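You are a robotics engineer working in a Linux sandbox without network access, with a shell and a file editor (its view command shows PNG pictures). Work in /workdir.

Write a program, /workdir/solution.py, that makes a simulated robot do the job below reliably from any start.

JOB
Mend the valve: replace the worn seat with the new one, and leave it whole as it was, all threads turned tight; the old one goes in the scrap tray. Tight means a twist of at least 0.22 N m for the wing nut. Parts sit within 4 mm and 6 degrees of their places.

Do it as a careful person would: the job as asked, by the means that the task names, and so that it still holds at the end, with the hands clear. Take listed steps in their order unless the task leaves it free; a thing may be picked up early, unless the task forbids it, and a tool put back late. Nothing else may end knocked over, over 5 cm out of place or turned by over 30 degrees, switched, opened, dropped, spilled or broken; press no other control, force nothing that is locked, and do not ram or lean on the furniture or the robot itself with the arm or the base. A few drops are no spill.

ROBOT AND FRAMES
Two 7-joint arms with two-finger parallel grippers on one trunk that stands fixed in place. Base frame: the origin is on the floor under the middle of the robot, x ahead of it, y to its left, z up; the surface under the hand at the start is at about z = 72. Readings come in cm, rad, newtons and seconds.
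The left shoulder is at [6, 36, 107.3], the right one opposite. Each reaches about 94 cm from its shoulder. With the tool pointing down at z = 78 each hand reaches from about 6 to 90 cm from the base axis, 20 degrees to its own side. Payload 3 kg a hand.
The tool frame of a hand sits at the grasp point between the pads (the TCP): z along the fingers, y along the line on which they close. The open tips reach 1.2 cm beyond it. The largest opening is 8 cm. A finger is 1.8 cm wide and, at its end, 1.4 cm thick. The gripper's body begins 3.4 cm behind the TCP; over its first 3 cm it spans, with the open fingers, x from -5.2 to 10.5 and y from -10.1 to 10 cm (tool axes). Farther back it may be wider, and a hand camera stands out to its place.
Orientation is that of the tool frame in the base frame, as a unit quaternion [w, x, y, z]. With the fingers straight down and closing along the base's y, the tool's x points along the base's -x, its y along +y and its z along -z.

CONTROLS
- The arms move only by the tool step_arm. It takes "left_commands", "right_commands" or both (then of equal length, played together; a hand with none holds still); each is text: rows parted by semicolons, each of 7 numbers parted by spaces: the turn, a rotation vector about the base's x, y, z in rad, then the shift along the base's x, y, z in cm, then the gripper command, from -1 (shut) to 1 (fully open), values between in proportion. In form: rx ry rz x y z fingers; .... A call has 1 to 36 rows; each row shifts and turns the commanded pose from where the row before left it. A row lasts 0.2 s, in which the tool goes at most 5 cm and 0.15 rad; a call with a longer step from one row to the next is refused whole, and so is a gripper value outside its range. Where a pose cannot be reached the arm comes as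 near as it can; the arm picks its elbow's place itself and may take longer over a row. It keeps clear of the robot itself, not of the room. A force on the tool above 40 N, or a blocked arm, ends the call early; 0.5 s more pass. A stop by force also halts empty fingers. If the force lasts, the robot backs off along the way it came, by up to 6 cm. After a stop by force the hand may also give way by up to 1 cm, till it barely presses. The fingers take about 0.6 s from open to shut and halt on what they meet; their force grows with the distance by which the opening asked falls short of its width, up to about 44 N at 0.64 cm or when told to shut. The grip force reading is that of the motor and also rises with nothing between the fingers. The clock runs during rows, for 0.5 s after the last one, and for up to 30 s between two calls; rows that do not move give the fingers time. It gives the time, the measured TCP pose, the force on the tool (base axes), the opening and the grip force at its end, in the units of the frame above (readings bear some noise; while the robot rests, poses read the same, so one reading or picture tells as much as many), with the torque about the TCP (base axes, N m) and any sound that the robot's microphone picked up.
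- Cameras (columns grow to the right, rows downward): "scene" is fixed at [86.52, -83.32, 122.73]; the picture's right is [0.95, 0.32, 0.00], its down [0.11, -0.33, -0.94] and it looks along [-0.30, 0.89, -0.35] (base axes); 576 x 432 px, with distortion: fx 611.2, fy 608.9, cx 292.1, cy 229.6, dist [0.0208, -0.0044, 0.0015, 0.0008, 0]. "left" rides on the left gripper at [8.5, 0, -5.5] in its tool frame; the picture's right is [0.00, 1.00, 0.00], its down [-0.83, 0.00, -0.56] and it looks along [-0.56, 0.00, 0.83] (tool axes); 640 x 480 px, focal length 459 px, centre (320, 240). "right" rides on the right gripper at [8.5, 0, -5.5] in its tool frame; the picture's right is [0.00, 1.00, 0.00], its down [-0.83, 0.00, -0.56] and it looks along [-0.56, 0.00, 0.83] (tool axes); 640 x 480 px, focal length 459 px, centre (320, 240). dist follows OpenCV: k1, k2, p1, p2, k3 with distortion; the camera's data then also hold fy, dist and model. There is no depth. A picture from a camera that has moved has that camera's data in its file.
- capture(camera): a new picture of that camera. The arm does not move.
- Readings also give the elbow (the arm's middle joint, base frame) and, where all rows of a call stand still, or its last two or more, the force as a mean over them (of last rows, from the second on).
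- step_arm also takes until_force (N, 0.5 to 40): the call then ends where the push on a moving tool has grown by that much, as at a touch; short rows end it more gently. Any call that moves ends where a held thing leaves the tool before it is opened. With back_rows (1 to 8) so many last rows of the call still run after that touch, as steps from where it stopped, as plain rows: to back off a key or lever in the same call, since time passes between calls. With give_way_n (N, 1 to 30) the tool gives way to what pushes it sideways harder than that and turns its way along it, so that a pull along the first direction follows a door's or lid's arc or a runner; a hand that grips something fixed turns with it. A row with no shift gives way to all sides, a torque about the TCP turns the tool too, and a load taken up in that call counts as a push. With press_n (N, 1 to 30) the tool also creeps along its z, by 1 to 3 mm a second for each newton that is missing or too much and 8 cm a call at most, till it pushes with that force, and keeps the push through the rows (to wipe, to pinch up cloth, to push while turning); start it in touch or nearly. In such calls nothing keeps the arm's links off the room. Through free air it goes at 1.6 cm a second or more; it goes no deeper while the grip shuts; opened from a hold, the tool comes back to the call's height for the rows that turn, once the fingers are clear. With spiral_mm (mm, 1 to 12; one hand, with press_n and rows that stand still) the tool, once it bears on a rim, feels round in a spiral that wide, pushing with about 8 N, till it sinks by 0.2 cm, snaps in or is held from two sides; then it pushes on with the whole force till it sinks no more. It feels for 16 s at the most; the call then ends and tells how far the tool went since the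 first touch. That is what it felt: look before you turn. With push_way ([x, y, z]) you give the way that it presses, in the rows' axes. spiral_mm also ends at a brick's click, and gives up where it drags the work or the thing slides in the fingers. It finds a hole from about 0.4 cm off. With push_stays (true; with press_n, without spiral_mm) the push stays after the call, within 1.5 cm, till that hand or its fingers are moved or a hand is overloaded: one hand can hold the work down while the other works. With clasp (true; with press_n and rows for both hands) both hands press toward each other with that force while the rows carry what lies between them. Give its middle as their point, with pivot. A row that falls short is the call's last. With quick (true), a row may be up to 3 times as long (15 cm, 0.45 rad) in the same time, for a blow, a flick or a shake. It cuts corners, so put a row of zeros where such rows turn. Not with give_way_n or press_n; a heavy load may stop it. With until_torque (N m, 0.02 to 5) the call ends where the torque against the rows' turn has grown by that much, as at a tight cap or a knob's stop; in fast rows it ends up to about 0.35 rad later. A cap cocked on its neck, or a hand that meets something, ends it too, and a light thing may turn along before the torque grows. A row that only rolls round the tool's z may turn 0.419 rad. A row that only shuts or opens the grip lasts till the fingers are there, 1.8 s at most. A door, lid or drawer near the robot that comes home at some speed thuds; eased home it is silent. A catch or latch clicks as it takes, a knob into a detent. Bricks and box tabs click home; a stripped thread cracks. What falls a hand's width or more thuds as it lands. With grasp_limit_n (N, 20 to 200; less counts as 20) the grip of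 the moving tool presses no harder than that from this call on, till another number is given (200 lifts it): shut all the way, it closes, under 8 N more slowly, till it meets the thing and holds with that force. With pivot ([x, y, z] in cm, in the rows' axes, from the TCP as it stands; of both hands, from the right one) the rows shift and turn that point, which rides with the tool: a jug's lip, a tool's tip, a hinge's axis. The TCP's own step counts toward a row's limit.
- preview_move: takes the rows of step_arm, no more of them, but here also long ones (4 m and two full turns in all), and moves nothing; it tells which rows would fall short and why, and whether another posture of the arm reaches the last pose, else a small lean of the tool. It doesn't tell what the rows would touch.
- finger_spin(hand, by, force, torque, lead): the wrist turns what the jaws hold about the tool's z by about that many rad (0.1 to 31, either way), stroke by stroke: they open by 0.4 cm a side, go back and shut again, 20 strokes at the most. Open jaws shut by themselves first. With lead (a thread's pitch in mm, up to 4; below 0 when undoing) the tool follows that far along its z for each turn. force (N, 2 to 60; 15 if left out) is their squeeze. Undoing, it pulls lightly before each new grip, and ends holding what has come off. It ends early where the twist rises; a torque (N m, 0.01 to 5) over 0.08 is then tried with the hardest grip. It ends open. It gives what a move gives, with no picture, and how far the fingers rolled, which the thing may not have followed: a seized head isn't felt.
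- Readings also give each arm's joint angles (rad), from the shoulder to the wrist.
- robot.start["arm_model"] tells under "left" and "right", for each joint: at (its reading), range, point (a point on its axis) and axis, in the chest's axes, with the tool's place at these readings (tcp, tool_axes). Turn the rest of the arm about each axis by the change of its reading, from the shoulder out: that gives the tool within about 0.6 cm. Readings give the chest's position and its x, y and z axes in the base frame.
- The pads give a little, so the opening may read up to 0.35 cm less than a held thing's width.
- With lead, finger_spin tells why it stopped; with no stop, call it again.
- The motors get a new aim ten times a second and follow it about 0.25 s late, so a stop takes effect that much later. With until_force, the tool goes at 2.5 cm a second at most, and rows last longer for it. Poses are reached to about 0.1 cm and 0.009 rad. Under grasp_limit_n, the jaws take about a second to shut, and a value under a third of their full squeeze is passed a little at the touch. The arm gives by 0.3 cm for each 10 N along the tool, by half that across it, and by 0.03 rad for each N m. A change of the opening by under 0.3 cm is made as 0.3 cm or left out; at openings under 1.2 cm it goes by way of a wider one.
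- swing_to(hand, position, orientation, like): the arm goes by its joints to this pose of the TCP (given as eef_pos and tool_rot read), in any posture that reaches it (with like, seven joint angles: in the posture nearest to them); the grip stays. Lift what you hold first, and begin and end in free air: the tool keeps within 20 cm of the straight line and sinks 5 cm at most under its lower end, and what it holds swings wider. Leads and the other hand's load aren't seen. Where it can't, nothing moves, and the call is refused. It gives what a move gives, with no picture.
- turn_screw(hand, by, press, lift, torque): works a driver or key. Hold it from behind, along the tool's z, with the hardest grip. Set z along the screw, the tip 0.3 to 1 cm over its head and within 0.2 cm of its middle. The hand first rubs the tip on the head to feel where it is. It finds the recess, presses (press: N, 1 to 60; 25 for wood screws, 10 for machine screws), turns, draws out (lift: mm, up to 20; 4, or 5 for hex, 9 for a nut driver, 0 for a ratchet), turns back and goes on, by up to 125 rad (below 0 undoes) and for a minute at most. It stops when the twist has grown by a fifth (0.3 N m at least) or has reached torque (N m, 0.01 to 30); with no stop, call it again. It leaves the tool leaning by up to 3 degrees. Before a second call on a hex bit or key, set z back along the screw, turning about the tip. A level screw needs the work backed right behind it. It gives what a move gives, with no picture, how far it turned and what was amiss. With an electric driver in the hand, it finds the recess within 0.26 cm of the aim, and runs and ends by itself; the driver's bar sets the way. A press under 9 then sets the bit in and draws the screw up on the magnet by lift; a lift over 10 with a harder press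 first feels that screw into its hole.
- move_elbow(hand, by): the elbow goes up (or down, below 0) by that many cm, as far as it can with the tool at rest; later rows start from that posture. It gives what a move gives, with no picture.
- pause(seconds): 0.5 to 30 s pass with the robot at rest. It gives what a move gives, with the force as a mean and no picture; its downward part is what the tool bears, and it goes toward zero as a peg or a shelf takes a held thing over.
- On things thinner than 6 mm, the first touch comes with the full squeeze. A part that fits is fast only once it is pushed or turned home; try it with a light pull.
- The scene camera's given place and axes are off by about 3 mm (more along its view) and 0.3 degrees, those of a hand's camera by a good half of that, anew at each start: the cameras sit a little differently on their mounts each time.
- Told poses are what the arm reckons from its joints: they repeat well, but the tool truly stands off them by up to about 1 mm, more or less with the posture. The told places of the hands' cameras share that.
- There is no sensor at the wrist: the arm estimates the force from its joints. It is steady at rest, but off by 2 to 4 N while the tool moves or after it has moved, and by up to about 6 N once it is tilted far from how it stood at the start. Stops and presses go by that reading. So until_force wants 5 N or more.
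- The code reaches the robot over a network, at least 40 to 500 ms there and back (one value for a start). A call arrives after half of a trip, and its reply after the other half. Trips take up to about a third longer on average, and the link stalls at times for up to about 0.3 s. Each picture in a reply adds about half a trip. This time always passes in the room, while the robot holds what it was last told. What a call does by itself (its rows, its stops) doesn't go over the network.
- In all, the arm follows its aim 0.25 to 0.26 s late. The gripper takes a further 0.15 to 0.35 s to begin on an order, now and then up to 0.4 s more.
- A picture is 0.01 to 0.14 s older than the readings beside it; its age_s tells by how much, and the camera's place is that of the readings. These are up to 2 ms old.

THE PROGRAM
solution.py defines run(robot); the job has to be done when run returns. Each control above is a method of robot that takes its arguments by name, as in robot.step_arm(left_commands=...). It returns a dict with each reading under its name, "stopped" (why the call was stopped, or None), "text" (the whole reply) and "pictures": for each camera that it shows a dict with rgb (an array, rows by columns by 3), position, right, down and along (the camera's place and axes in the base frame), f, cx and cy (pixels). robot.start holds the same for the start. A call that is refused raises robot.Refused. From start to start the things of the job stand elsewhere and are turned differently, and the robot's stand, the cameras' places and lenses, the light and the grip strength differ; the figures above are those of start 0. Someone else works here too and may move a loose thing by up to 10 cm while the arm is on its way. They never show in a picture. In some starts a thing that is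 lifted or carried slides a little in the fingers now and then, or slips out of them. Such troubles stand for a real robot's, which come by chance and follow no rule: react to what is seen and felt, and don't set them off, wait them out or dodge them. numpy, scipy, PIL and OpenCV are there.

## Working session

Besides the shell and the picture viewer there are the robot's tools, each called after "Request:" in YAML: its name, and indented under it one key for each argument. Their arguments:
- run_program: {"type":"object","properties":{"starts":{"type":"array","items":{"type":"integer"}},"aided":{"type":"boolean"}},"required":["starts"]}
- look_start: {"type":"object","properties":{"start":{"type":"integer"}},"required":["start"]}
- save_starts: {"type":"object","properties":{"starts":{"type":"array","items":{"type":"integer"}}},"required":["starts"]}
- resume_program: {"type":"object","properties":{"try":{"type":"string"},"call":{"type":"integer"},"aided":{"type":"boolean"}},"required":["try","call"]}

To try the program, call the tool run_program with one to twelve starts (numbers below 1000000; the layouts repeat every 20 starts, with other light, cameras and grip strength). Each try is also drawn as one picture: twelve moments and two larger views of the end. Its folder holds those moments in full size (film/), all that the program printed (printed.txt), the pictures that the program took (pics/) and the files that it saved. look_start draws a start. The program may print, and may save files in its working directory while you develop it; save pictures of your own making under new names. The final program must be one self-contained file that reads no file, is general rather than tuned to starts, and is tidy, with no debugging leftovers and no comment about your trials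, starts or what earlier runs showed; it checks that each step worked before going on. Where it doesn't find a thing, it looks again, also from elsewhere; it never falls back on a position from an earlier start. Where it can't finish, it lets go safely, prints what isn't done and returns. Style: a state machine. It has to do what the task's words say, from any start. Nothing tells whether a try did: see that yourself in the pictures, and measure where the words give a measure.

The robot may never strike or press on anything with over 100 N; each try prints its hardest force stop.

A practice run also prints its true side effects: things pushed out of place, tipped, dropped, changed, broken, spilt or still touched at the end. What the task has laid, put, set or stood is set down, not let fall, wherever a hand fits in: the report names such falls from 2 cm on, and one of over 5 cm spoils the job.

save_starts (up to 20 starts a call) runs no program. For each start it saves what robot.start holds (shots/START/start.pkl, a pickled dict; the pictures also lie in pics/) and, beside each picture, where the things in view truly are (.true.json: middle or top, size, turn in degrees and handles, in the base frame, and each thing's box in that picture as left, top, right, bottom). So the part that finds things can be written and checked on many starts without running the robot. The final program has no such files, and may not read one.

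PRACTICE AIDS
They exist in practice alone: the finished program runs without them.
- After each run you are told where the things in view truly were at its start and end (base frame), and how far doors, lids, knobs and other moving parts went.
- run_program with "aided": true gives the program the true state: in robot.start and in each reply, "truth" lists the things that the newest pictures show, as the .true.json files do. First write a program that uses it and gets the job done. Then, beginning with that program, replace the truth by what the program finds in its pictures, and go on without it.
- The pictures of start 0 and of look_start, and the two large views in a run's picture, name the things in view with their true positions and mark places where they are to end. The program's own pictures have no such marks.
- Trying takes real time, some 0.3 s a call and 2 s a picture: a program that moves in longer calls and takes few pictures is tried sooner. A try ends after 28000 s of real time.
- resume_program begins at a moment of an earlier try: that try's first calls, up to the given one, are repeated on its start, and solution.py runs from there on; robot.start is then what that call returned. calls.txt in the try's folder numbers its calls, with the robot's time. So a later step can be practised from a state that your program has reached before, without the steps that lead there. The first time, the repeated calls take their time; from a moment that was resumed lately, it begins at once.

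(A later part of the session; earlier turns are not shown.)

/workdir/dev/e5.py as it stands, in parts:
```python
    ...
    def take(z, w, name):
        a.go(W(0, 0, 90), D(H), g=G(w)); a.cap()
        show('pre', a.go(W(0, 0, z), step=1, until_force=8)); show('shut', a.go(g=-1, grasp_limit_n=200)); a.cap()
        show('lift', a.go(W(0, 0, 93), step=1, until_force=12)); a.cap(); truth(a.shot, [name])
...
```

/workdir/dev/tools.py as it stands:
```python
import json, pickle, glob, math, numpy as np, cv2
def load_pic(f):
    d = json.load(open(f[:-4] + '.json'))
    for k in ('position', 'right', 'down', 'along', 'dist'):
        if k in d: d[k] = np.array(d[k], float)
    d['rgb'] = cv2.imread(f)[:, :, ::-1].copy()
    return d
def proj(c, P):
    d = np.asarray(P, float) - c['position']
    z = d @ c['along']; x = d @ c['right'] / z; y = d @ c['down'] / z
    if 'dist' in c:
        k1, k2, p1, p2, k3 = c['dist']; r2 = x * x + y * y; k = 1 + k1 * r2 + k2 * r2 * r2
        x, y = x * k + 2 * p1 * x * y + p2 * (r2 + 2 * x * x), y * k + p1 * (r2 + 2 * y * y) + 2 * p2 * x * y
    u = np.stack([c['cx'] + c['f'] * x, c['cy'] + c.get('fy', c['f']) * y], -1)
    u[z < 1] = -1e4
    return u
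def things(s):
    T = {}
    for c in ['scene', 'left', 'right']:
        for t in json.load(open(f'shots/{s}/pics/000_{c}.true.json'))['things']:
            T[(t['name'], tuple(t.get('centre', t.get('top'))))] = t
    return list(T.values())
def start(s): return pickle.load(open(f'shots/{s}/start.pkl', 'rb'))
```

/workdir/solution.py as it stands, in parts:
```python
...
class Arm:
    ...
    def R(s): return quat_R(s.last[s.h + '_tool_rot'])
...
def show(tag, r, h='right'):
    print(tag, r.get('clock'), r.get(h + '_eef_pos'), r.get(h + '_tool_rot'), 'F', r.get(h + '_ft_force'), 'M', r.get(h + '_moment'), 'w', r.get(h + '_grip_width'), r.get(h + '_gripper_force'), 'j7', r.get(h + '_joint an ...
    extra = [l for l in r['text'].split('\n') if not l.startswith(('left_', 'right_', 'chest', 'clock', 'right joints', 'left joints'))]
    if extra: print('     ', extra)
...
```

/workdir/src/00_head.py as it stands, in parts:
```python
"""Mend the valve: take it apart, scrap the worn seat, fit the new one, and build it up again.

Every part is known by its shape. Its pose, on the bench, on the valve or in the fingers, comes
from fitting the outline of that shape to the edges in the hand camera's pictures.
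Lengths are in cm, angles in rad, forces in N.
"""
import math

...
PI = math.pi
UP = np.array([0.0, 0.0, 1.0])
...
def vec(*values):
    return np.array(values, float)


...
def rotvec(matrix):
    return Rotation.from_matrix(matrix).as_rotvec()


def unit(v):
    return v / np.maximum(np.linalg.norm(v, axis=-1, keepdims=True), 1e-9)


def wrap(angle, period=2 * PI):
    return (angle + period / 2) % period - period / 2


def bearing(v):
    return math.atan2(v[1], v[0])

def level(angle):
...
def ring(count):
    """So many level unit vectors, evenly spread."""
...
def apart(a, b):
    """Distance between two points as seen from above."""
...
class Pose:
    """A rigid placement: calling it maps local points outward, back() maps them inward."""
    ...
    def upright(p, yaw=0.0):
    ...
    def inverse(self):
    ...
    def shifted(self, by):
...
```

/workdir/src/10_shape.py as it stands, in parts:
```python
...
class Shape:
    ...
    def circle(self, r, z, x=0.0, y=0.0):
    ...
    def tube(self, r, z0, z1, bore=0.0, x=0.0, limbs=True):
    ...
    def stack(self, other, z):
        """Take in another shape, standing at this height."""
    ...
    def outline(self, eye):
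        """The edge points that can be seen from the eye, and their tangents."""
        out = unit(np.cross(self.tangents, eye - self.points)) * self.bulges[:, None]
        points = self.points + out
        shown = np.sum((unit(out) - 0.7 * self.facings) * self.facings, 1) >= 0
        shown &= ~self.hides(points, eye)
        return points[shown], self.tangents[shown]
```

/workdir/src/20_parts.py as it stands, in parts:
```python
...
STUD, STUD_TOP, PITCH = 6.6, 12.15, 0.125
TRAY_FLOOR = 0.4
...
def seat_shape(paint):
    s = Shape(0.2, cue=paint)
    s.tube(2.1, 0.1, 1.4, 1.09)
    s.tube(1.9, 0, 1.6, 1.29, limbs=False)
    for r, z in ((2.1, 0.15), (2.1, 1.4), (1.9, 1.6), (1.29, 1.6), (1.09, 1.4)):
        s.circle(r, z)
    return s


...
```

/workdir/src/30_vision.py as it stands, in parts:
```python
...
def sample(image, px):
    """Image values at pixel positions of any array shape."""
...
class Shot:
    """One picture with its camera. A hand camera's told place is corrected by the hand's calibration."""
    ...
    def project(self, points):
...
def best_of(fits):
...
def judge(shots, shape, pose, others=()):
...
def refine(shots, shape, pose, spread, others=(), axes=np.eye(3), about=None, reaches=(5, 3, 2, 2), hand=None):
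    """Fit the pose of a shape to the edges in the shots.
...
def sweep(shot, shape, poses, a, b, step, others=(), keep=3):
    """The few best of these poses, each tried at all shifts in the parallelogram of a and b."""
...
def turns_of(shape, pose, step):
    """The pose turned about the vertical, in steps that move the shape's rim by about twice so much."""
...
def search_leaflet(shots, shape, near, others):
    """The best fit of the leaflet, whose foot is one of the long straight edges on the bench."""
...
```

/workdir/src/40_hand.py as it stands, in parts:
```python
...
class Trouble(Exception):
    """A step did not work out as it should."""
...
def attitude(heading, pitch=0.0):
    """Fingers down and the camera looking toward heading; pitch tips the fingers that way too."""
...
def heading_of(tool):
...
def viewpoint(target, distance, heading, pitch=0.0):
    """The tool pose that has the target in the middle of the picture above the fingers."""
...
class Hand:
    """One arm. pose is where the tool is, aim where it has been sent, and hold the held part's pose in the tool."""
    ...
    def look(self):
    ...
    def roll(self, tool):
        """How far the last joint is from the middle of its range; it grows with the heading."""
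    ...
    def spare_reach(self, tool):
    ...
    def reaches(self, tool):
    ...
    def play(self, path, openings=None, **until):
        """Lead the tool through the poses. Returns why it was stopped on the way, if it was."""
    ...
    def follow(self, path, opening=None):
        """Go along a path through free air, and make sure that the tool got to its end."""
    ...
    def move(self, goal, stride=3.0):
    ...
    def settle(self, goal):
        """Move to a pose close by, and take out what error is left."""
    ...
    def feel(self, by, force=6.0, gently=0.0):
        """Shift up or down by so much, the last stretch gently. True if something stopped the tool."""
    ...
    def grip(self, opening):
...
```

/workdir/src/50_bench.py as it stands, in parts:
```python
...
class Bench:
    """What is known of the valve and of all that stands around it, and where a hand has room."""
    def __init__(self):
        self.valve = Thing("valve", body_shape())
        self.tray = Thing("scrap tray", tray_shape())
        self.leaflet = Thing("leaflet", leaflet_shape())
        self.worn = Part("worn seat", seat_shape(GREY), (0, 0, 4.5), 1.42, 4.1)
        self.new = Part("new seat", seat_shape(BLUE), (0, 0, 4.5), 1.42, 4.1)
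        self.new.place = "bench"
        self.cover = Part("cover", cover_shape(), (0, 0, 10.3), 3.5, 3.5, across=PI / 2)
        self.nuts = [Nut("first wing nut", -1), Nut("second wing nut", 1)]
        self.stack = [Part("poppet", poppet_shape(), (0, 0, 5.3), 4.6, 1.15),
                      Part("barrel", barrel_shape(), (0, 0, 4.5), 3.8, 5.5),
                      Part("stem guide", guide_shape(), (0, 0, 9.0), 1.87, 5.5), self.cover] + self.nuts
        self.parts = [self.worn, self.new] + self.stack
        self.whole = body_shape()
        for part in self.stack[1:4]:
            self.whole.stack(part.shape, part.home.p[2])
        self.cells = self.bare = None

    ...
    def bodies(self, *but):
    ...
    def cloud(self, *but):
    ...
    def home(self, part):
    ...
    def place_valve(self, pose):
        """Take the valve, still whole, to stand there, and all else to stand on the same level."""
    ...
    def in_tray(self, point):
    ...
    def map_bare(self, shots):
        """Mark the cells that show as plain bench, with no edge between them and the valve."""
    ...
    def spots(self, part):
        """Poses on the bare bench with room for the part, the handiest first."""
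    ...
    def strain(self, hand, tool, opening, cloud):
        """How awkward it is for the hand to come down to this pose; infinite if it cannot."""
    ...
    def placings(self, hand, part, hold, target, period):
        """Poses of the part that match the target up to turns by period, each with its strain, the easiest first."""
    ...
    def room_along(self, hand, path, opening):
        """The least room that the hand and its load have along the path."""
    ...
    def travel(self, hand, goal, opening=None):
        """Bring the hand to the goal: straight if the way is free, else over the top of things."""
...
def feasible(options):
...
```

View /workdir/tmp/a.png

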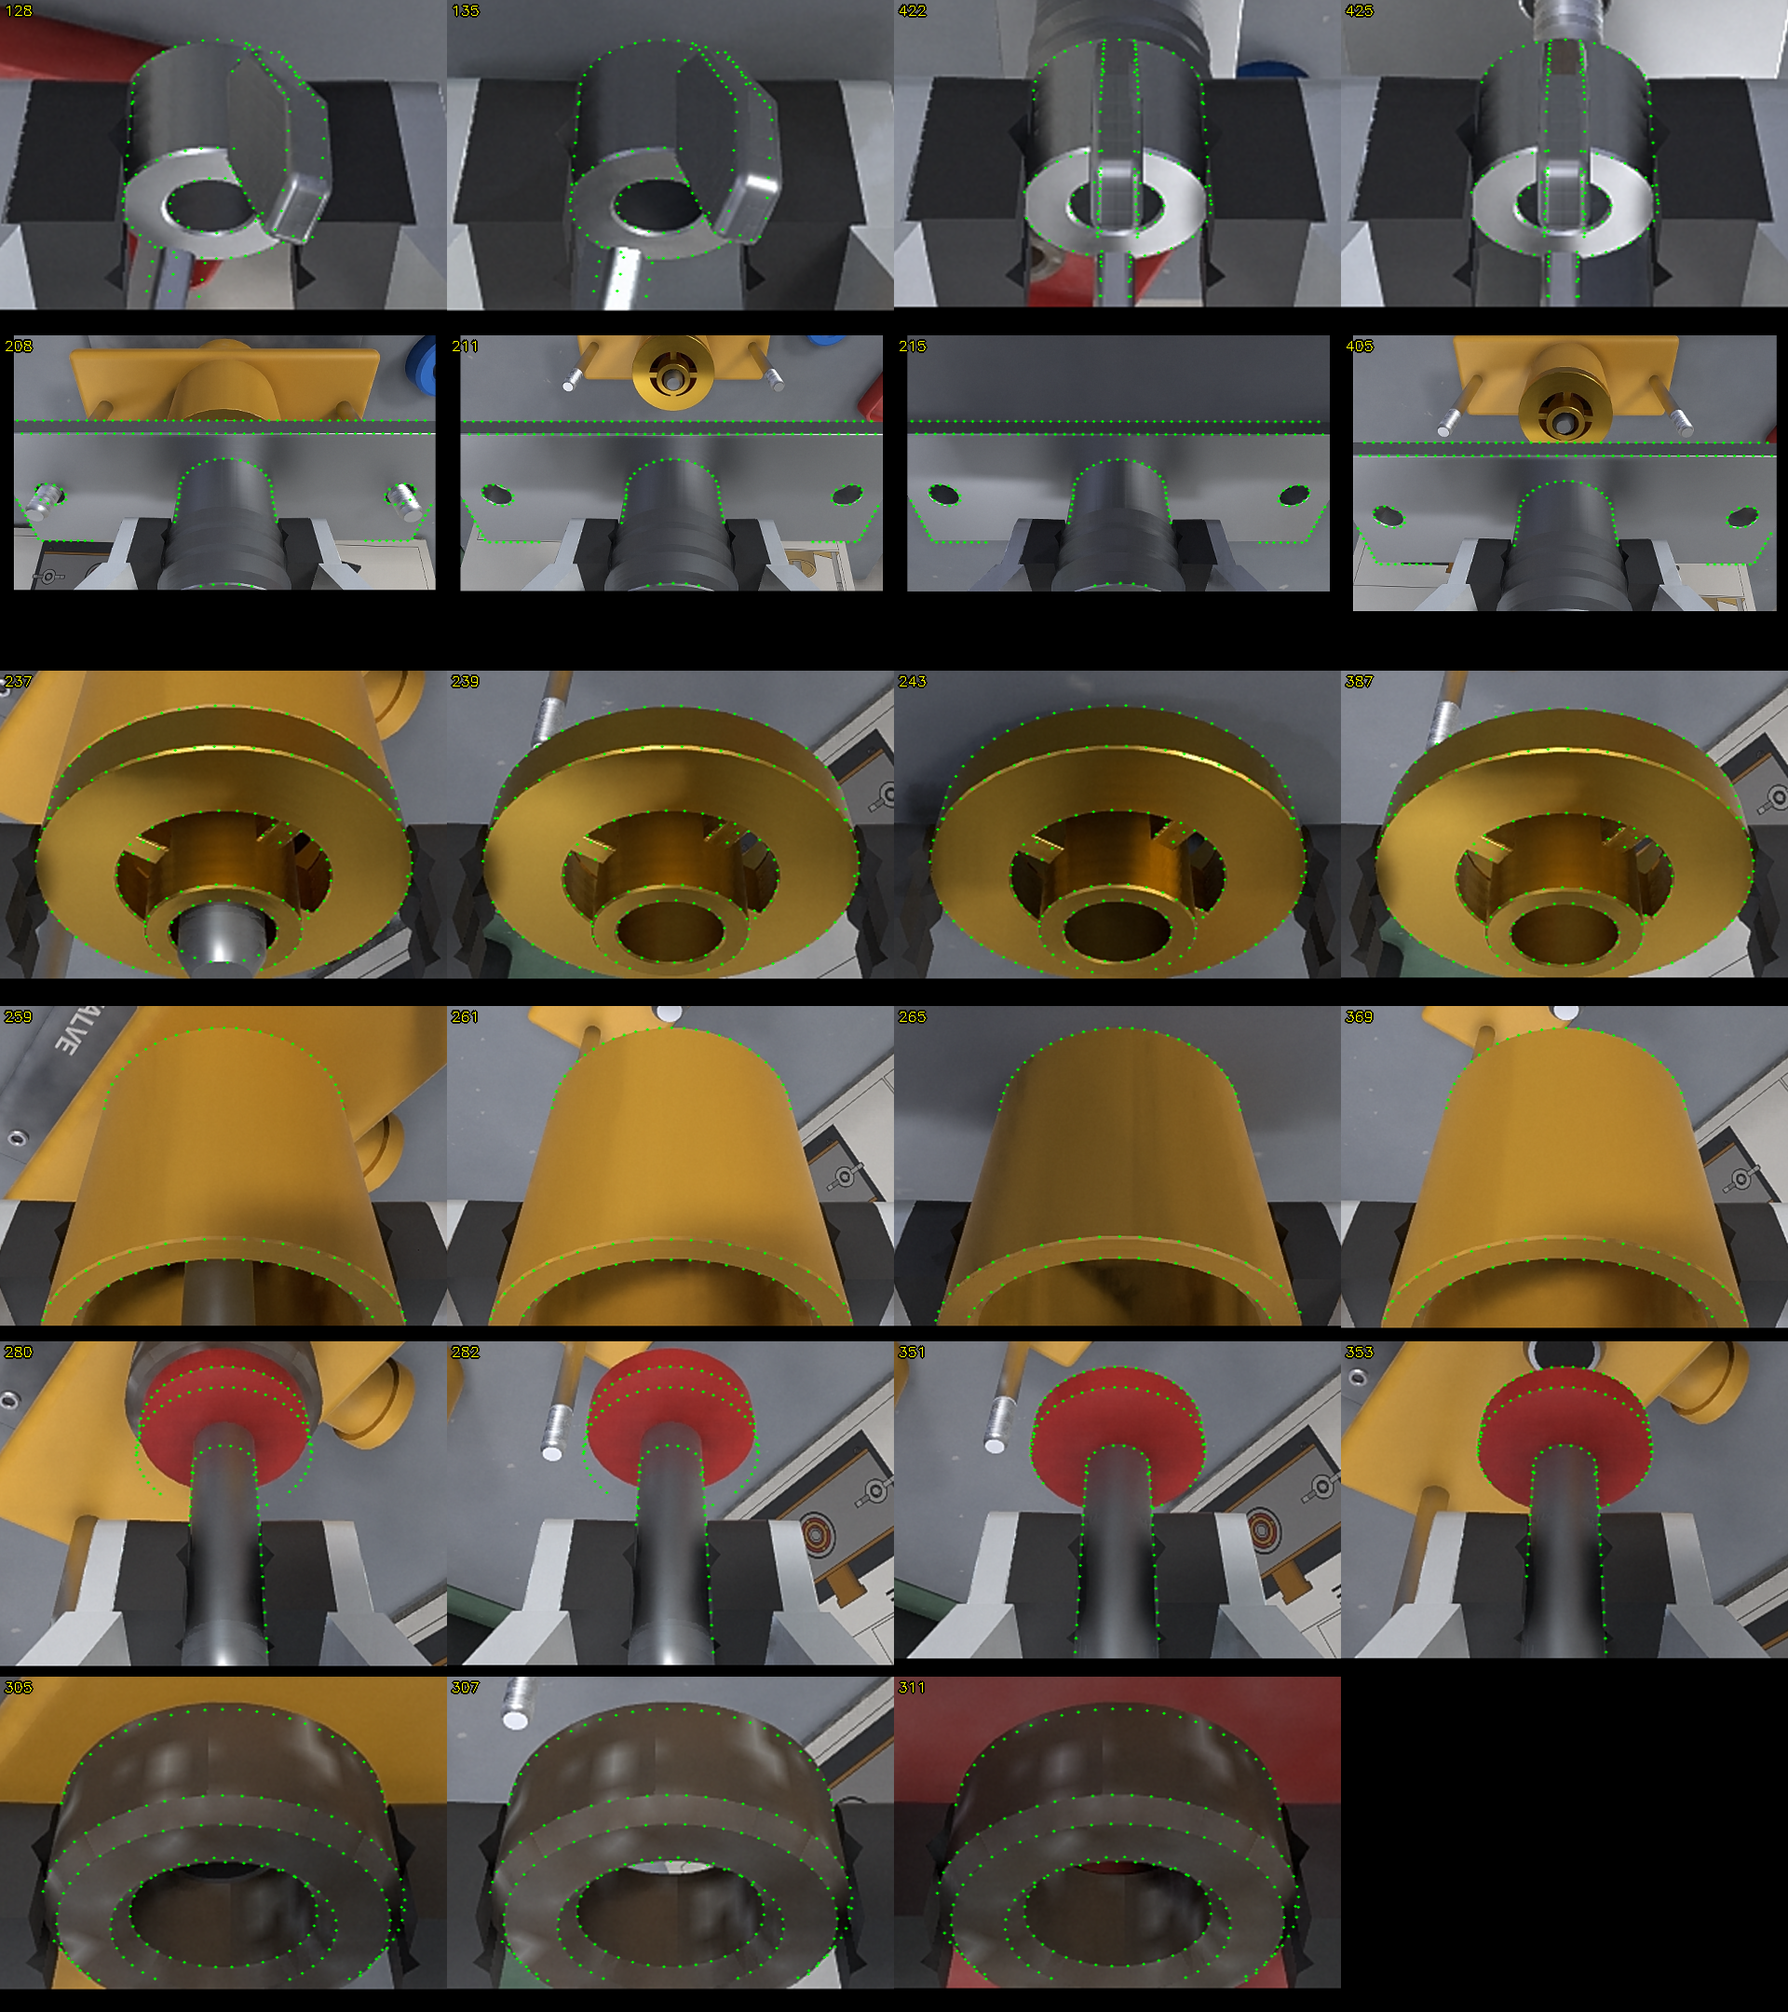

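```bash
cd /workdir && python3 - <<'E'
p='/workdir/src/10_shape.py'
s=open(p).read()
s=s.replace('''        out = unit(np.cross(self.tangents, eye - self.points)) * self.bulges[:, None]
        points = self.points + out
''','''        side = np.cross(self.tangents, eye - self.points)
        sine = (self.bulges / np.maximum(np.linalg.norm(side, axis=1), 1e-6)).clip(-1, 1)[:, None]
        out = self.bulges[:, None] * (np.sqrt(1 - sine ** 2) * unit(side) + sine * np.cross(unit(side), self.tangents))
        points = self.points + out
''')
open(p,'w').write(s)
p='/workdir/src/20_parts.py'
s=open(p).read()
s=s.replace("s.tube(2.1, 0.1, 1.4, 1.09)","s.tube(2.1, 0, 1.4, 1.09)").replace("s.tube(1.9, 0, 1.6, 1.29, limbs=False)","s.tube(1.9, 1.4, 1.6, 1.29, limbs=False)").replace("((2.1, 0.15), (2.1, 1.4)","((2.1, 0.03), (2.1, 1.4)")
open(p,'w').write(s)
E
cat > src/60_job.py <<'E'


# ----------------------------------------------------------------------------------------- job

BENCH_GUESS = 72.0
SEEN, SURE = 0.45, 0.62
HOVER = 7.0
IN_FINGERS = vec(0.3, 0.1, 0.3, 0.04, 0.12, 0.2)
ON_VALVE = vec(0.2, 0.2, 0.04, 0.03, 0.03, 0.05)
PITCHES = (0.0, 0.2, -0.2, 0.35, -0.35, -0.5, -0.6)
TWIST, NUT_FREE = 0.6, 0.7


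class Job:
    """The state machine. Each state is a method that does one step, checks it, and returns the next state."""

    def __init__(self, robot):
        self.robot = robot
        self.hands = [Hand(robot, side) for side in ("right", "left")]
        self.bench = Bench()
        self.hand = self.part = self.goal = self.tool = self.target = None
        self.felt_height = False
        self.troubles = 0

    def run(self):
        state = self.find_valve
        while state:
            try:
                state = state()
            except (Trouble, self.robot.Refused) as trouble:
                state = self.take_stock(trouble)

    # ---- finding things

    def find_valve(self):
        """Find the valve roughly, give the job to the nearer arm and draw the other one back."""
        bench, pictures = self.bench, self.robot.start["pictures"]
        shots = [Shot(pictures["scene"])] + [Shot(pictures[hand.side], hand) for hand in self.hands]
        if self.troubles:
            shots = []
        near = vec(40, 0, BENCH_GUESS)
        fit = search(itertools.chain(shots, self.look_about()), bench.whole, near, 90, enough=0.5)
        if fit.score < 0.4:
            return self.give_up("the valve was not found")
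        self.hands.sort(key=lambda hand: apart(hand.shoulder, fit.pose.p))
        self.hand = self.hands[0]
        away = fit.pose.R[:, 1] @ (fit.pose.p - self.hand.shoulder) > 0
        bench.place_valve(Pose.upright(fit.pose.p, fit.pose.yaw + PI * (not away)))
        self.park(self.hands[1])
        return self.survey

    def look_about(self):
        """Pictures from high above, all over the room that the arms reach."""
        for hand in self.hands:
            for angle in (0.0, 0.7, -0.7):
                heading = angle * hand.mirror
                place = vec(*hand.shoulder[:2], BENCH_GUESS + 40) + 42 * level(heading)
                hand.move(Pose(place, attitude(heading)))
                yield hand.look()
            self.park(hand)

    def park(self, hand):
        z = max(hand.aim.p[2], BENCH_GUESS + 38)
        hand.move(Pose((*hand.aim.p[:2], z), hand.aim.R))
        hand.move(Pose((hand.shoulder[0] + 34, hand.shoulder[1], z), attitude(0.0)), 4.5)

    def view(self, target, distance, heading, pitch=0.0):
        """A picture of the target from about that heading, or from the nearest one that the hand can take."""
        hand, bench = self.hand, self.bench
        for lean in (pitch, 0.2):
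            for spin in sorted(wrap(HEADINGS), key=abs):
                tool = viewpoint(target, distance, heading + spin, lean)
                if hand.reaches(tool) and bench.room_along(hand, [tool], 8.0) > 1.5:
                    bench.travel(hand, tool, None if hand.part else 8.0)
                    return hand.look()
        return hand.look()

    def survey(self):
        """Look the bench over from high above: the valve, the leaflet, the tray, the new seat and the bare room."""
        bench = self.bench
        shots = []
        for u, v in ((11, -15), (11, 4), (-15, 4), (-15, -15)):
            target = bench.valve.pose((u, v, 0))
            shots.append(self.view(target, 40, bench.valve.pose.yaw + PI / 2, -0.25))
        fit = search(shots, bench.whole, bench.valve.pose.p, 15)
        if fit.score < 0.35:
            raise Trouble("the valve is not where it seemed to be")
        fit = refine(shots, bench.whole, fit.pose, vec(1, 1, 1.5, 0, 0, 0.05), reaches=(9, 7, 5, 3, 2))
        bench.place_valve(Pose.upright(fit.pose.p, bench.valve.pose.yaw + wrap(fit.pose.yaw - bench.valve.pose.yaw, PI)))
        fit = search_leaflet(shots, bench.leaflet.shape, bench.valve.pose.p, bench.bodies(bench.leaflet))
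        bench.leaflet.pose = fit.pose if fit.score > SEEN else None
        for thing in (bench.tray, bench.new):
            if not self.find(thing, bench.valve.pose.p, 50, shots):
                return self.give_up(f"the {thing.name} was not found")
        bench.map_bare(shots)
        return self.measure

    def measure(self):
        """Look at the valve from three sides. That gives its place and the camera's mounting error."""
        bench, hand = self.bench, self.hand
        middle = bearing(bench.valve.pose.p - hand.shoulder) - hand.mirror * hand.roll_middle
        self.close_shots = [self.view(bench.valve.pose((0, 0, 8)), 21, middle + spin) for spin in (2.05, 0, -2.05)]
        if self.calibrate(bench.level, 0.3) < 0.5:
            raise Trouble("the valve does not look as it should")
        return self.choose

    def calibrate(self, z, doubt):
        bench = self.bench
        pose = bench.valve.pose.shifted(UP * (z - bench.level))
        fit = refine(self.close_shots, bench.whole, pose, vec(0.5, 0.5, doubt, 0, 0, 0.03),
                     [(nut.shape, nut.pose) for nut in bench.nuts], reaches=(10, 7, 5, 3, 2, 2), hand=self.hands[0])
        bench.place_valve(fit.pose)
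        return fit.score

    def find(self, thing, near, within, shots=()):
        """Search the bench for a thing: in these pictures, then in new ones from above and from all round."""
        bench = self.bench
        near = vec(*near[:2], bench.level)
        thing.pose = None

        def more():
            facing = bearing(near - self.hand.shoulder)
            yield from shots
            yield self.view(near, 27, heading_of(self.hand.aim), -0.2)
            yield self.view(near, 27, facing + PI, -0.2)
            for out in ring(6):
                yield self.view(near + 13 * out, 29, facing, -0.3)

        fit = search(more(), thing.shape, near, within, bench.bodies(), SURE)
        if fit.score >= SEEN:
            thing.pose = fit.pose
        return thing.pose is not None

    def sight(self, thing, shot, spread=ON_BENCH, pose=None):
        """The best fit of a thing in one picture, close to where it is thought to be."""
        pose, others = pose or thing.pose, self.bench.bodies(thing)
        fit = refine([shot], thing.shape, pose, spread, others, reaches=(8, 5, 3, 2, 2))
        if fit.score < SURE:
            span = 4 * spread[0]
            poses = sweep(shot, thing.shape, turns_of(thing.shape, pose, 0.12) if spread[5] > 0.1 else [pose],
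                          vec(span, 0, 0), vec(0, span, 0), 0.12, others)
            fit = best_of([fit] + [refine([shot], thing.shape, pose, spread, others) for pose in poses])
        return fit

    def check_hold(self, shot):
        """See how the part sits in the fingers now."""
        hand, part = self.hand, self.part
        tool, others = hand.pose, self.bench.bodies(part)

        def fit_from(pose):
            return refine([shot], part.shape, pose, IN_FINGERS, others, tool.R, tool.p, (9, 6, 4, 3, 2, 2))

        fit = fit_from(part.pose)
        if fit.score < SURE:
            spins = np.arange(-0.45, 0.46, 0.15) if part.shape.period == PI else [0.0]
            poses = [part.pose.turned(UP * spin, part.pose.p).turned(tool.R[:, 1] * tip, tool.p)
                     for spin in spins for tip in np.arange(-0.5, 0.51, 0.1)]
            poses = sweep(shot, part.shape, poses, 0.9 * tool.R[:, 0], 1.3 * tool.R[:, 2], 0.1, others, keep=5)
            fit = best_of([fit] + [fit_from(pose) for pose in poses])
        if fit.score > 0.35:
            part.pose, hand.hold = fit.pose, tool.inverse() * fit.pose

    # ---- what comes next

    def choose(self):
        """Take the valve down to the worn seat, scrap that, build it up again, and turn the nuts tight."""
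        bench = self.bench
        missing = [part for part in [bench.new] + bench.stack if part.place != "valve"]
        slack = [nut for nut in bench.nuts[::-1] if nut.twist < TWIST]
        if bench.worn.place == "valve":
            self.part = [part for part in [bench.worn] + bench.stack if part.place == "valve"][-1]
            self.goal = "tray" if self.part is bench.worn else "bench"
        elif bench.worn.place != "tray":
            self.part, self.goal = bench.worn, "tray"
        elif missing:
            self.part, self.goal = missing[0], "valve"
        elif slack:
            self.part, self.goal = slack[0], "tight"
        else:
            return self.inspect
        return self.locate if self.part.pose else self.seek

    def seek(self):
        """The part is not where it was: search for it."""
        bench, part = self.bench, self.part
        if not self.find(part, self.last_place, 30):
            return self.give_up(f"the {part.name} was not found again")
        part.place = "tray" if part is bench.worn and bench.in_tray(part.pose.p) else "bench"
        return self.choose

    def on_stud(self):
        return isinstance(self.part, Nut) and self.part.place == "valve"

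    def destination(self, part):
        """Where the part is to go, and by which turns that pose may be varied."""
        bench = self.bench
        if self.goal == "tray":
            return bench.tray.pose.shifted(UP * TRAY_FLOOR), 0.0
        if isinstance(part, Nut):
            return bench.home(part).shifted(UP * NUT_FREE), 0.0
        return bench.home(part), part.shape.period

    def plan_grasp(self):
        """Choose hand and grasp. What cannot go straight to its goal is first brought to a handier place."""
        bench, part = self.bench, self.part
        if self.on_stud():
            return self.hands[0], self.nut_grasp(1 if self.goal == "bench" else -1)
        fallback = []
        for hand in self.hands:
            for pitch in PITCHES:
                grasps = bench.grasps(hand, part, pitch)[:2]
                fallback += [(strain + 3 * abs(pitch) + 2 * (hand is not self.hands[0]), hand, tool) for strain, tool in grasps]
                if self.goal == "tray" or self.goal == "valve" and hand is self.hands[0] and not pitch:
                    grasps = feasible((strain + onward, tool) for strain, tool in grasps for onward, _ in bench.placings(
                        hand, part, tool.inverse() * part.pose, *self.destination(part))[:1])
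                elif self.goal == "valve":
                    continue
                if grasps and grasps[0][0] < 7:
                    return hand, grasps[0][1]
        if not fallback:
            raise Trouble(f"no hand can get at the {part.name}")
        self.goal = "bench"
        return min(fallback, key=lambda option: option[0])[1:]

    # ---- moving a part

    def locate(self):
        """Hover over the part and see exactly where it is."""
        bench, part = self.bench, self.part
        hand, self.tool = self.plan_grasp()
        if hand is not self.hand:
            self.park(self.hand)
            self.hand = hand
        bench.travel(hand, self.tool.shifted(UP * HOVER), part.opening)
        shot = hand.look()
        if self.on_stud():
            fit = self.sight(part, shot, vec(0.05, 0.05, 0.1, 0, 0, 0.3))
            fit.pose = Pose.upright(part.pose.p, fit.pose.yaw)
        else:
            fit = self.sight(part, shot, ON_VALVE if part.place == "valve" else ON_BENCH)
        if fit.score < SEEN and part.place != "valve":
            self.last_place, part.pose = part.pose.p, None
            return self.seek
        if fit.score < 0.3:
            raise Trouble(f"the {part.name} does not show on the valve")
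        shift, spin = fit.pose.p - part.pose.p, wrap(fit.pose.yaw - part.pose.yaw, part.shape.period or 2 * PI)
        spin *= part.across is not None
        part.pose = fit.pose
        if np.linalg.norm(shift) > 0.7 or abs(spin) > 0.3:
            return self.choose
        self.tool = self.tool.turned(UP * spin, self.tool.p).shifted(shift)
        return self.grasp

    def grasp(self):
        """Come down over the part and shut the fingers on it."""
        hand, part = self.hand, self.part
        hand.move(self.tool.shifted(UP * HOVER))
        hand.settle(self.tool.shifted(UP * 4.0))
        if self.on_stud() and not self.felt_height:
            self.feel_height()
        elif hand.feel(-4.0, 8.0) and hand.pose.p[2] > self.tool.p[2] + 0.3:
            raise Trouble(f"the fingers met something over the {part.name}")
        hand.grip(0.0)
        if abs(hand.width - part.width) > 0.3:
            raise Trouble(f"the fingers did not get the {part.name}")
        if self.on_stud():
            return self.unscrew if self.goal == "bench" else self.screw_down
        return self.lift

    def feel_height(self):
        """Touch the cover beside the nut with the fingertips, which tells the height better than pictures do."""
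        hand, bench = self.hand, self.bench
        expected = bench.level + 11.1 + TIP
        if not hand.feel(expected - 0.8 - hand.aim.p[2], gently=1.6) or abs(hand.pose.p[2] - expected) > 0.8:
            raise Trouble("the cover was not felt where it shows")
        self.calibrate(bench.level + hand.pose.p[2] - expected, 0.02)
        self.felt_height = True
        self.tool = Pose(self.part.pose((0, 0, self.part.grip)), self.tool.R)
        hand.move(self.tool)

    def lift(self):
        """Draw the part straight up, clear of what it stood on or in."""
        hand, part = self.hand, self.part
        hand.part, hand.hold = part, hand.pose.inverse() * part.pose
        hand.hold.p[1] -= hand.hold((0, 0, part.grip))[1]
        part.place = "hand"
        if hand.feel(2.5, 15.0):
            raise Trouble(f"the {part.name} is stuck")
        return self.carry

    def plan_placing(self):
        bench, hand, part = self.bench, self.hand, self.part
        if self.goal != "bench":
            options = bench.placings(hand, part, hand.hold, *self.destination(part))
            if self.goal == "valve" and isinstance(part, Nut):
                options.sort(key=lambda option: abs(hand.roll(option[1] * hand.hold.inverse()) - 2.2))
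            if options:
                return options[0][1]
            self.goal = "bench"
        both = part is bench.worn or hand is not self.hands[0]
        options = []
        for rank, spot in enumerate(bench.spots(part)):
            tool = Pose(spot.p + UP * part.grip, attitude(0.0))
            if min(other.spare_reach(tool) for other in (self.hands if both else [hand])) < 3:
                continue
            options += bench.placings(hand, part, hand.hold, spot, PI if part is bench.cover else 0.0)[:1]
            if options and options[-1][0] < 1.5 or len(options) > 5:
                break
        if not options:
            raise Trouble(f"there is no room for the {part.name}")
        return feasible(options)[0][1]

    def carry(self):
        """Bring the part over its goal, and look at both."""
        bench, hand, part = self.bench, self.hand, self.part
        self.target = self.plan_placing()
        hover = HOVER + 2.0 * (self.goal == "tray" or self.goal == "valve" and part.shape.height == 5)
        bench.travel(hand, (self.target * hand.hold.inverse()).shifted(UP * hover))
        shot = hand.look()
        self.check_hold(shot)
        if self.goal == "tray":
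            before, fit = bench.tray.pose, self.sight(bench.tray, shot)
            if fit.score > SEEN:
                bench.tray.pose = fit.pose
            elif not self.find(bench.tray, before.p, 30):
                return self.give_up("the scrap tray was not found again")
            if apart(before.p, bench.tray.pose.p) > 0.6:
                return self.carry
        self.tool = self.target * hand.hold.inverse()
        if bench.strain(hand, self.tool, part.opening, bench.cloud(part)) == math.inf:
            raise Trouble(f"the {part.name} has shifted in the fingers")
        hand.move(self.tool.shifted(UP * hover))
        return self.lower

    def lower(self):
        """Lower the part till it bears on something, and see by the depth that it is in its place."""
        hand, part = self.hand, self.part
        hand.settle(self.tool.shifted(UP * 3.2))
        if not hand.feel(-3.8, gently=1.3):
            raise Trouble(f"the {part.name} found nothing to stand on")
        if self.goal == "valve" and not isinstance(part, Nut):
            self.press(12.0)
        short = hand.pose.p[2] - self.tool.p[2]
        if short > (0.25 if self.goal == "valve" else 0.45):
            raise Trouble(f"the {part.name} stopped {short:.2f} cm short of its place")
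        return self.start_thread if self.goal == "valve" and isinstance(part, Nut) else self.release

    def press(self, force):
        """Push down with about this force for a moment, and ease off again."""
        hand = self.hand
        rest = hand.aim
        hand.play([rest.shifted(-UP * 0.03 * force * share) for share in (0.3, 0.6, 1, 1, 1)])
        hand.play([rest.shifted(UP * min(hand.pose.p[2] - rest.p[2], 0))])

    def let_go(self):
        hand, part = self.hand, self.part
        hand.part = None
        hand.grip(part.opening)
        hand.feel(2.0, 15.0)
        hand.move(hand.aim.shifted(UP * (HOVER - 2.0)))

    def release(self):
        """Let go, and see that the part stands as it should."""
        bench, part = self.bench, self.part
        part.pose, part.place = Pose.upright((*part.pose.p[:2], self.target.p[2]), part.pose.yaw), self.goal
        self.let_go()
        fit = self.sight(part, self.hand.look(), ON_VALVE if self.goal == "valve" else ON_BENCH)
        if fit.score < (0.35 if self.goal == "valve" else SEEN):
            self.last_place, part.pose, part.place = part.pose.p, None, "lost"
            raise Trouble(f"the {part.name} does not show where it was put")
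        part.pose = fit.pose
        if self.goal == "valve" and (apart(fit.pose.p, bench.home(part).p) > 0.33 or fit.pose.tilt > 0.08):
            part.place = "askew"
            raise Trouble(f"the {part.name} sits askew")
        return self.choose

    # ---- threads

    def nut_pose(self, yaw):
        return Pose.upright(self.bench.home(self.part).p + UP * self.part.travel, yaw)

    def nut_grasp(self, way):
        """The grasp along the wings that leaves the wrist most room to turn this way."""
        hand, nut = self.hands[0], self.part
        tools = [Pose(nut.pose.p + UP * nut.grip, attitude(nut.pose.yaw + spin)) for spin in (0, PI)]
        return min((tool for tool in tools if abs(hand.roll(tool)) < hand.roll_play - 0.3),
                   key=lambda tool: way * hand.roll(tool))

    def stroke(self, angle, swing=0.39, **until):
        """Turn the gripped nut and follow its thread. Returns whether the twist stopped it."""
        hand, nut = self.hand, self.part
        start, rows = hand.aim, math.ceil(abs(angle) / swing)
        path = [start.turned(UP * part, nut.pose.p).shifted(UP * PITCH * part / (2 * PI))
                for part in angle * np.arange(1, rows + 1) / rows]
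        stopped = hand.play(path, **until)
        turned = wrap(heading_of(hand.aim) - heading_of(start) - angle / 2) + angle / 2
        nut.travel = max(nut.travel + PITCH * turned / (2 * PI), 0.0)
        nut.pose = self.nut_pose(nut.pose.yaw + turned)
        return bool(stopped)

    def room_to_turn(self, way):
        """How far the wrist may turn this way before it takes a new grip, half a turn back."""
        hand = self.hand
        return PI / 2 + 0.4 - way * hand.roll(hand.aim)

    def regrip(self, way):
        """Open, go half a turn back over the wings, and take the nut again."""
        hand, nut = self.hand, self.part
        high = Pose(nut.pose.p + UP * (nut.grip + 2.8), attitude(heading_of(hand.aim)))
        back = [high.turned(UP * -way * PI * k / 8, high.p) for k in range(1, 9)]
        down = [back[-1].shifted(-UP * drop) for drop in (1.6, 2.6, 2.8, 2.8)]
        path = [hand.aim, high] + back + down
        if hand.play(path + path[-1:], [nut.opening] * len(path) + [0.0]) or abs(hand.width - nut.width) > 0.3:
            raise Trouble(f"the fingers did not get the {nut.name} again")

    def holds_fast(self):
        """Try the gripped nut with a light pull."""
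        hand = self.hand
        start, z = hand.aim, hand.pose.p[2]
        hand.play([start.shifted(UP * 0.4)] * 2)
        fast = hand.pose.p[2] - z < 0.2
        if fast:
            hand.aim = hand.aim
            hand.play([start])
        return fast

    def unscrew(self):
        """Half turn by half turn, till the nut comes away."""
        nut = self.part
        nut.twist = 0.0
        for _ in range(24):
            room = self.room_to_turn(1)
            if room > 0.1 and self.stroke(room):
                raise Trouble(f"the {nut.name} would not turn")
            if nut.travel > 0.45 and not self.holds_fast():
                nut.pose = nut.pose.shifted(UP * 0.4)
                return self.lift
            self.regrip(1)
        raise Trouble(f"the {nut.name} does not come off")

    def start_thread(self):
        """Press the nut lightly on its stud and turn it till the thread has taken."""
        hand, nut = self.hand, self.part
        for _ in range(3):
            start = hand.aim
            hand.play([start.shifted(-UP * 0.12)])
            self.turn_held(-(hand.roll(hand.aim) + 2.3))
            if self.holds_fast():
                hand.part, nut.place, nut.travel = None, "valve", NUT_FREE - 0.07
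                nut.pose = self.nut_pose(nut.pose.yaw)
                return self.screw_down
            self.turn_held(2.2 - hand.roll(hand.aim))
            hand.feel(-0.9, gently=0.9)
        raise Trouble(f"the thread of the {nut.name} does not take")

    def turn_held(self, angle):
        hand, nut = self.hand, self.part
        rows = math.ceil(abs(angle) / 0.14)
        hand.follow([hand.aim.turned(UP * part, nut.pose.p).shifted(UP * PITCH * min(part, 0) / (2 * PI))
                     for part in angle * np.arange(1, rows + 1) / rows])

    def screw_down(self):
        """Run the nut down. Once both are on, go on till the twist is well over what counts as tight."""
        bench, hand, nut = self.bench, self.hand, self.part
        other = bench.nuts[nut is bench.nuts[0]]
        start = nut.travel
        for _ in range(60):
            if other.place != "valve" and nut.travel < 0.2:
                break
            if self.room_to_turn(-1) < 0.1:
                self.regrip(-1)
            room = self.room_to_turn(-1)
            if hand.twist > 0.35:
                self.stroke(-min(room, 0.15), 0.08)
            else:
                self.stroke(-room, 0.39 if nut.travel > 0.15 else 0.15, until_torque=0.45)
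            if hand.twist > TWIST:
                nut.twist = hand.twist
                break
        else:
            raise Trouble(f"the {nut.name} does not get tight")
        if nut.twist and start - nut.travel > 0.02:
            other.twist = 0.0
        self.let_go()
        return self.choose

    # ---- the end, and what to do when a step fails

    def inspect(self):
        """See that the valve is whole and the worn seat still in the tray."""
        bench = self.bench
        shots = [self.view(bench.valve.pose((0, 0, 9)), 21, bench.valve.pose.yaw + PI / 2 + spin) for spin in (-0.7, 0.7)]
        for part in bench.stack[1:2] + bench.stack[3:]:
            fit = refine(shots, part.shape, part.pose, vec(0.2, 0.2, 0.2, 0.04, 0.04, 0.3), bench.bodies(part), reaches=(8, 5, 3, 2))
            if np.linalg.norm(fit.pose.p - bench.home(part).p) > 0.4 or fit.pose.tilt > 0.1:
                return self.give_up(f"the {part.name} does not sit in its place")
        print("The valve has its new seat, both nuts are tight, and the worn seat is in the scrap tray.")
        return self.finish

    def finish(self):
        self.park(self.hand)

    def take_stock(self, trouble):
        """After a failed step: get clear, and take the work up again from a fresh look."""
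        print(f"Trouble: {trouble}.")
        self.troubles += 1
        if self.troubles > 12:
            return self.give_up("too many steps failed") if self.troubles == 13 else None
        if not self.bench.valve.pose or self.part is None:
            return self.find_valve
        if isinstance(trouble, Lost):
            self.last_place, self.part.pose, self.part.place = self.part.pose.p, None, "lost"
            self.hand.part = None
        return self.back_off

    def back_off(self):
        hand = self.hand
        if hand.part:
            hand.feel(3.0, 20.0)
            return self.carry
        self.let_go()
        return self.choose

    def give_up(self, reason):
        print(f"Not done: {reason}.")
        return self.finish if self.hand else None


def run(robot):
    Job(robot).run()
E
sed -i 's/^import math$/import itertools\nimport math/' src/00_head.py
cat > dev/trace.py <<'E'


# ===== development tracing (not part of the final program)
import time, traceback, pickle, os
_T = dict(n=0, clock=0.0, calls=0, log=[], truth=None, job=None)
def _r(v, d=2): return np.round(np.asarray(v, float), d).tolist()
def _save(shot, bodies, tag, others=()):
    _T['n'] += 1
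    px = np.vstack([shot.outline(s, p, others)[1] for s, p in bodies] + [np.zeros((0, 2))])
    im = np.ascontiguousarray(shot.image.astype(np.uint8)[:, :, ::-1])
    for p in px: cv2.circle(im, tuple((p * 16).astype(int)), 14, (0, 255, 0), -1, cv2.LINE_AA, 4)
    cv2.putText(im, tag, (4, 40), 0, 0.6, (0, 0, 0), 3); cv2.putText(im, tag, (4, 40), 0, 0.6, (0, 255, 255), 1)
    cv2.imwrite('ov%03d_c%d.jpg' % (_T['n'], _T['calls']), im)
class _Proxy:
    def __init__(s, robot): s._r = robot; s.start = robot.start; s.Refused = robot.Refused
    def __getattr__(s, name):
        f = getattr(s._r, name)
        def call(**kw):
            _T['calls'] += 1
            r = f(**kw)
            _T['clock'] = r.get('clock', _T['clock'])
            if r.get('truth'): _T['truth'] = r['truth']
            _T['log'].append((name, kw, {k: v for k, v in r.items() if k != 'pictures'}))
            extra = [l for l in r['text'].split('\n') if not l.startswith(('left_', 'right_', 'chest', 'clock', 'right joints', 'left joints')) and 'changed by as much' not in l]
            if extra and name != 'capture': print('      !', _T['calls'], extra)
            return r
        return call
_play = Hand.play
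def _tplay(s, path, openings=None, **u):
    try:
        st = _play(s, path, openings, **u)
    finally:
        print('      c%d t%.0f %s n%d %s p%s err%s roll%.2f w%.2f F%s M%.2f' % (_T['calls'], _T['clock'], s.side[0], len(path), u or '', _r(s.pose.p), _r(s.pose.p - s.aim.p), s.roll(s.pose), s.width, _r(s.force, 0), s.twist), end='')
        print(' STOP' if _T['log'][-1][2]['stopped'] else '')
    return st
Hand.play = _tplay
def _tp(p): return '%s yaw%.0f tilt%.1f' % (_r(p.p), math.degrees(p.yaw), math.degrees(p.tilt)) if p else None
def _truth(name):
    key = {'worn seat': 'worn', 'new seat': 'new seat', 'cover': 'cover', 'stem guide': 'guide', 'scrap tray': 'scrap tray'}.get(name, 'nut' if 'nut' in name else name)
    return [(t['centre'], t['yaw'], t['tilt']) for t in _T['truth'] or [] if key in t['name'] and 'centre' in t] or ''
_sight = Job.sight
def _tsight(s, thing, shot, *a, **k):
    f = _sight(s, thing, shot, *a, **k)
    print('    sight c%d %s %.2f %s d%s' % (_T['calls'], thing.name, f.score, _tp(f.pose), _r(f.pose.p - thing.pose.p)), _truth(thing.name))
    _save(shot, [(thing.shape, f.pose)], 'sight %s %.2f' % (thing.name, f.score), s.bench.bodies(thing)); return f
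Job.sight = _tsight
_hold = Job.check_hold
def _thold(s, shot):
    h = s.hand.hold; r = _hold(s, shot); n = s.hand.hold; f = judge([shot], s.part.shape, s.part.pose, s.bench.bodies(s.part))
    print('    hold c%d %s %.2f %s d%s rot%s' % (_T['calls'], s.part.name, f.score, _r(n.p), _r(n.p - h.p), _r(np.degrees(rotvec(n.R @ h.R.T)), 1)), _truth(s.part.name))
    _save(shot, [(s.part.shape, s.part.pose)], 'hold %s %.2f' % (s.part.name, f.score)); return r
Job.check_hold = _thold
_search = search
def search(shots, shape, *a, **k):
    seen = []
    def it():
        for x in shots: seen.append(x); yield x
    f = _search(it(), shape, *a, **k)
    print('    search c%d %d shots %.2f %s' % (_T['calls'], len(seen), f.score, _tp(f.pose)))
    if f.pose and seen: _save(seen[-1], [(shape, f.pose)], 'search %.2f' % f.score)
    return f
_cal = Job.calibrate
def _tcal(s, *a):
    r = _cal(s, *a); c = s.hands[0].calibration
    print('    calibrate %.2f %s cal %s %s' % (r, _tp(s.bench.valve.pose), _r(c.p), _r(rotvec(c.R), 4))); return r
Job.calibrate = _tcal
_bare = Bench.map_bare
def _tbare(s, shots):
    _bare(s, shots); print('    leaflet', _tp(s.leaflet.pose))
    ims = [sample(x.image, x.project(s.cells))[:, :, ::-1] for x in shots] + [np.dstack([s.bare * 255] * 3)] * 2
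    cv2.imwrite('bare.jpg', cv2.resize(np.hstack(ims[:5]).astype(np.uint8), None, fx=2, fy=2))
Bench.map_bare = _tbare
def _trun(s):
    state = s.find_valve
    while state:
        print('== c%d t%.0f %s %s %s' % (_T['calls'], _T['clock'], state.__name__, s.part.name if s.part else '', s.goal or ''), flush=True)
        if state.__name__ == 'choose':
            r = s.robot; s.robot = None
            for h in s.hands: h.robot = None
            keep = getattr(s, 'close_shots', None); s.close_shots = None
            try: _T.setdefault('states', {})[_T['calls']] = _dump(s)
            finally:
                s.robot = r; s.close_shots = keep
                for h in s.hands: h.robot = r
        if state.__name__ in STOP_AT: return
        try: state = state()
        except (Trouble, s.robot.Refused) as trouble: state = s.take_stock(trouble)
def _dump(s):
    P = lambda p: (p.p.tolist(), p.R.tolist()) if p else None
    b = s.bench
    return dict(things={t.name: dict(pose=P(t.pose), **{k: getattr(t, k) for k in ('place', 'travel', 'twist') if hasattr(t, k)}) for t in [b.valve, b.tray, b.leaflet] + b.parts},
                hands=[(h.side, P(h.calibration), P(h.aim), h.opening) for h in s.hands], hand=s.hand.side, felt=s.felt_height, bare=np.packbits(b.bare).tolist(), cells=b.cells[[0, 0, -1], [0, -1, 0]].tolist())
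STOP_AT = ()
def run(robot):
    t = time.process_time()
    job = Job(_Proxy(robot))
    try:
        if RESUME: _resume(job)
        _trun(job)
    except Exception: traceback.print_exc(); print(traceback.format_exc())
    print('cpu %.0f s, clock %.0f, calls %d, troubles %d' % (time.process_time() - t, _T['clock'], _T['calls'], job.troubles))
    pickle.dump(dict(log=_T['log'], states=_T.get('states'), start={k: v for k, v in robot.start.items() if k != 'pictures'}), open('log.pkl', 'wb'))
RESUME = None
def _resume(s):
    P = lambda p: Pose(p[0], np.array(p[1])) if p else None
    b = s.bench; d = RESUME
    for t in [b.valve, b.tray, b.leaflet] + b.parts:
        for k, v in d['things'][t.name].items(): setattr(t, k, P(v) if k == 'pose' else v)
    by = {h.side: h for h in s.hands}; s.hands = [by[x[0]] for x in d['hands']]
    for h, x in zip(s.hands, d['hands']): h.calibration, h.aim, h.opening = P(x[1]), P(x[2]), x[3]
    s.hand = by[d['hand']]; s.felt_height = True
    b.bare = np.unpackbits(np.array(d['bare'], np.uint8))[:CELLS * CELLS].reshape(CELLS, CELLS).astype(bool)
    o, a, c = np.array(d['cells']); t = np.linspace(0, 1, CELLS); b.cells = o + t[:, None, None] * (c - o) + t[None, :, None] * (a - o)
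    s.find_valve = s.choose
E
cat > build.sh <<'E'
#!/bin/bash
# build.sh [final] | [extra python line ...]
cd /workdir
if [ "$1" = final ]; then cat src/*.py > solution.py; else cat src/*.py dev/trace.py > solution.py; for l in "$@"; do echo "$l" >> solution.py; done; fi
python3 -c "import ast;ast.parse(open('solution.py').read())" && wc -l solution.py
E
chmod +x build.sh && ./build.sh "STOP_AT=('choose',)" && python3 dev/t3.py | head -30
```

```text
1621 solution.py
[ 67.08549748 -14.8917925   71.99503831] 0.7875246601998954 [-0.07569331  0.00213386  0.05923715]
128 first wing nut 0.54 [ 0.15 -0.    1.28] [0.  0.6 1.4] like 1.00
135 first wing nut 0.56 [ 0.03 -0.03  1.36] [-0.6  0.5  3.6] like 1.00
422 first wing nut 0.63 [ 0.14 -0.04  1.27] [-0.6  1.5  0.5] like 1.00
425 first wing nut 0.66 [ 0.14 -0.05  1.27] [-0.7  0.9 -0.4] like 1.00
208 cover 0.79 [ 0.02 -0.06  3.51] [-0.  -0.7 -0.2] like 1.00
211 cover 0.85 [ 0.04 -0.06  3.5 ] [ 0.1  0.  -0.2] like 1.00
215 cover 0.84 [ 0.02 -0.06  3.51] [ 0.1 -0.6 -0.1] like 1.00
405 cover 0.82 [ 0.03 -0.05  3.4 ] [ 0.1 -0.7 -0.2] like 1.00
237 stem guide 0.83 [-0.13 -0.07  1.9 ] [ 0.1 -0.4 -1.5] like 1.00
239 stem guide 0.86 [-0.14 -0.07  1.91] [ 0.2 -0.5 -1.3] like 1.00
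243 stem guide 0.85 [-0.13 -0.07  1.91] [-0.3 -0.4 -1.9] like 1.00
387 stem guide 0.86 [-0.04 -0.08  1.81] [ 0.1 -0.2  1.9] like 1.00
259 barrel 0.74 [ 0.07 -0.07  3.69] [-0.1  0.1  0. ] like 1.00
261 barrel 0.87 [ 0.07 -0.06  3.69] [-0.2  0.1  0. ] like 1.00
265 barrel 0.87 [ 0.05 -0.06  3.7 ] [ 0.  -0.1  0. ] like 1.00
369 barrel 0.86 [ 0.02 -0.05  3.7 ] [-0.1 -0.3 -0. ] like 1.00
280 poppet 0.45 [ 0.05 -0.1   4.6 ] [-0.1  0.5  0.1] like 1.00
282 poppet 0.42 [ 0.06 -0.09  4.59] [-0.2  0.7  0.2] like 1.00
351 poppet 0.79 [-0.14 -0.05  4.56] [-0.1 -0.   0. ] like 1.00
353 poppet 0.80 [-0.13 -0.05  4.55] [-0.2  0.1  0. ] like 1.00
305 worn seat 0.77 [ 0.06 -0.07  1.32] [-0.2  0.  -0. ] like 1.00
307 worn seat 0.76 [ 0.05 -0.07  1.33] [-0.2  0.1 -0. ] like 1.00
311 worn seat 0.74 [ 0.05 -0.07  1.33] [ 0.4 -0.4  0. ] like 1.00
```

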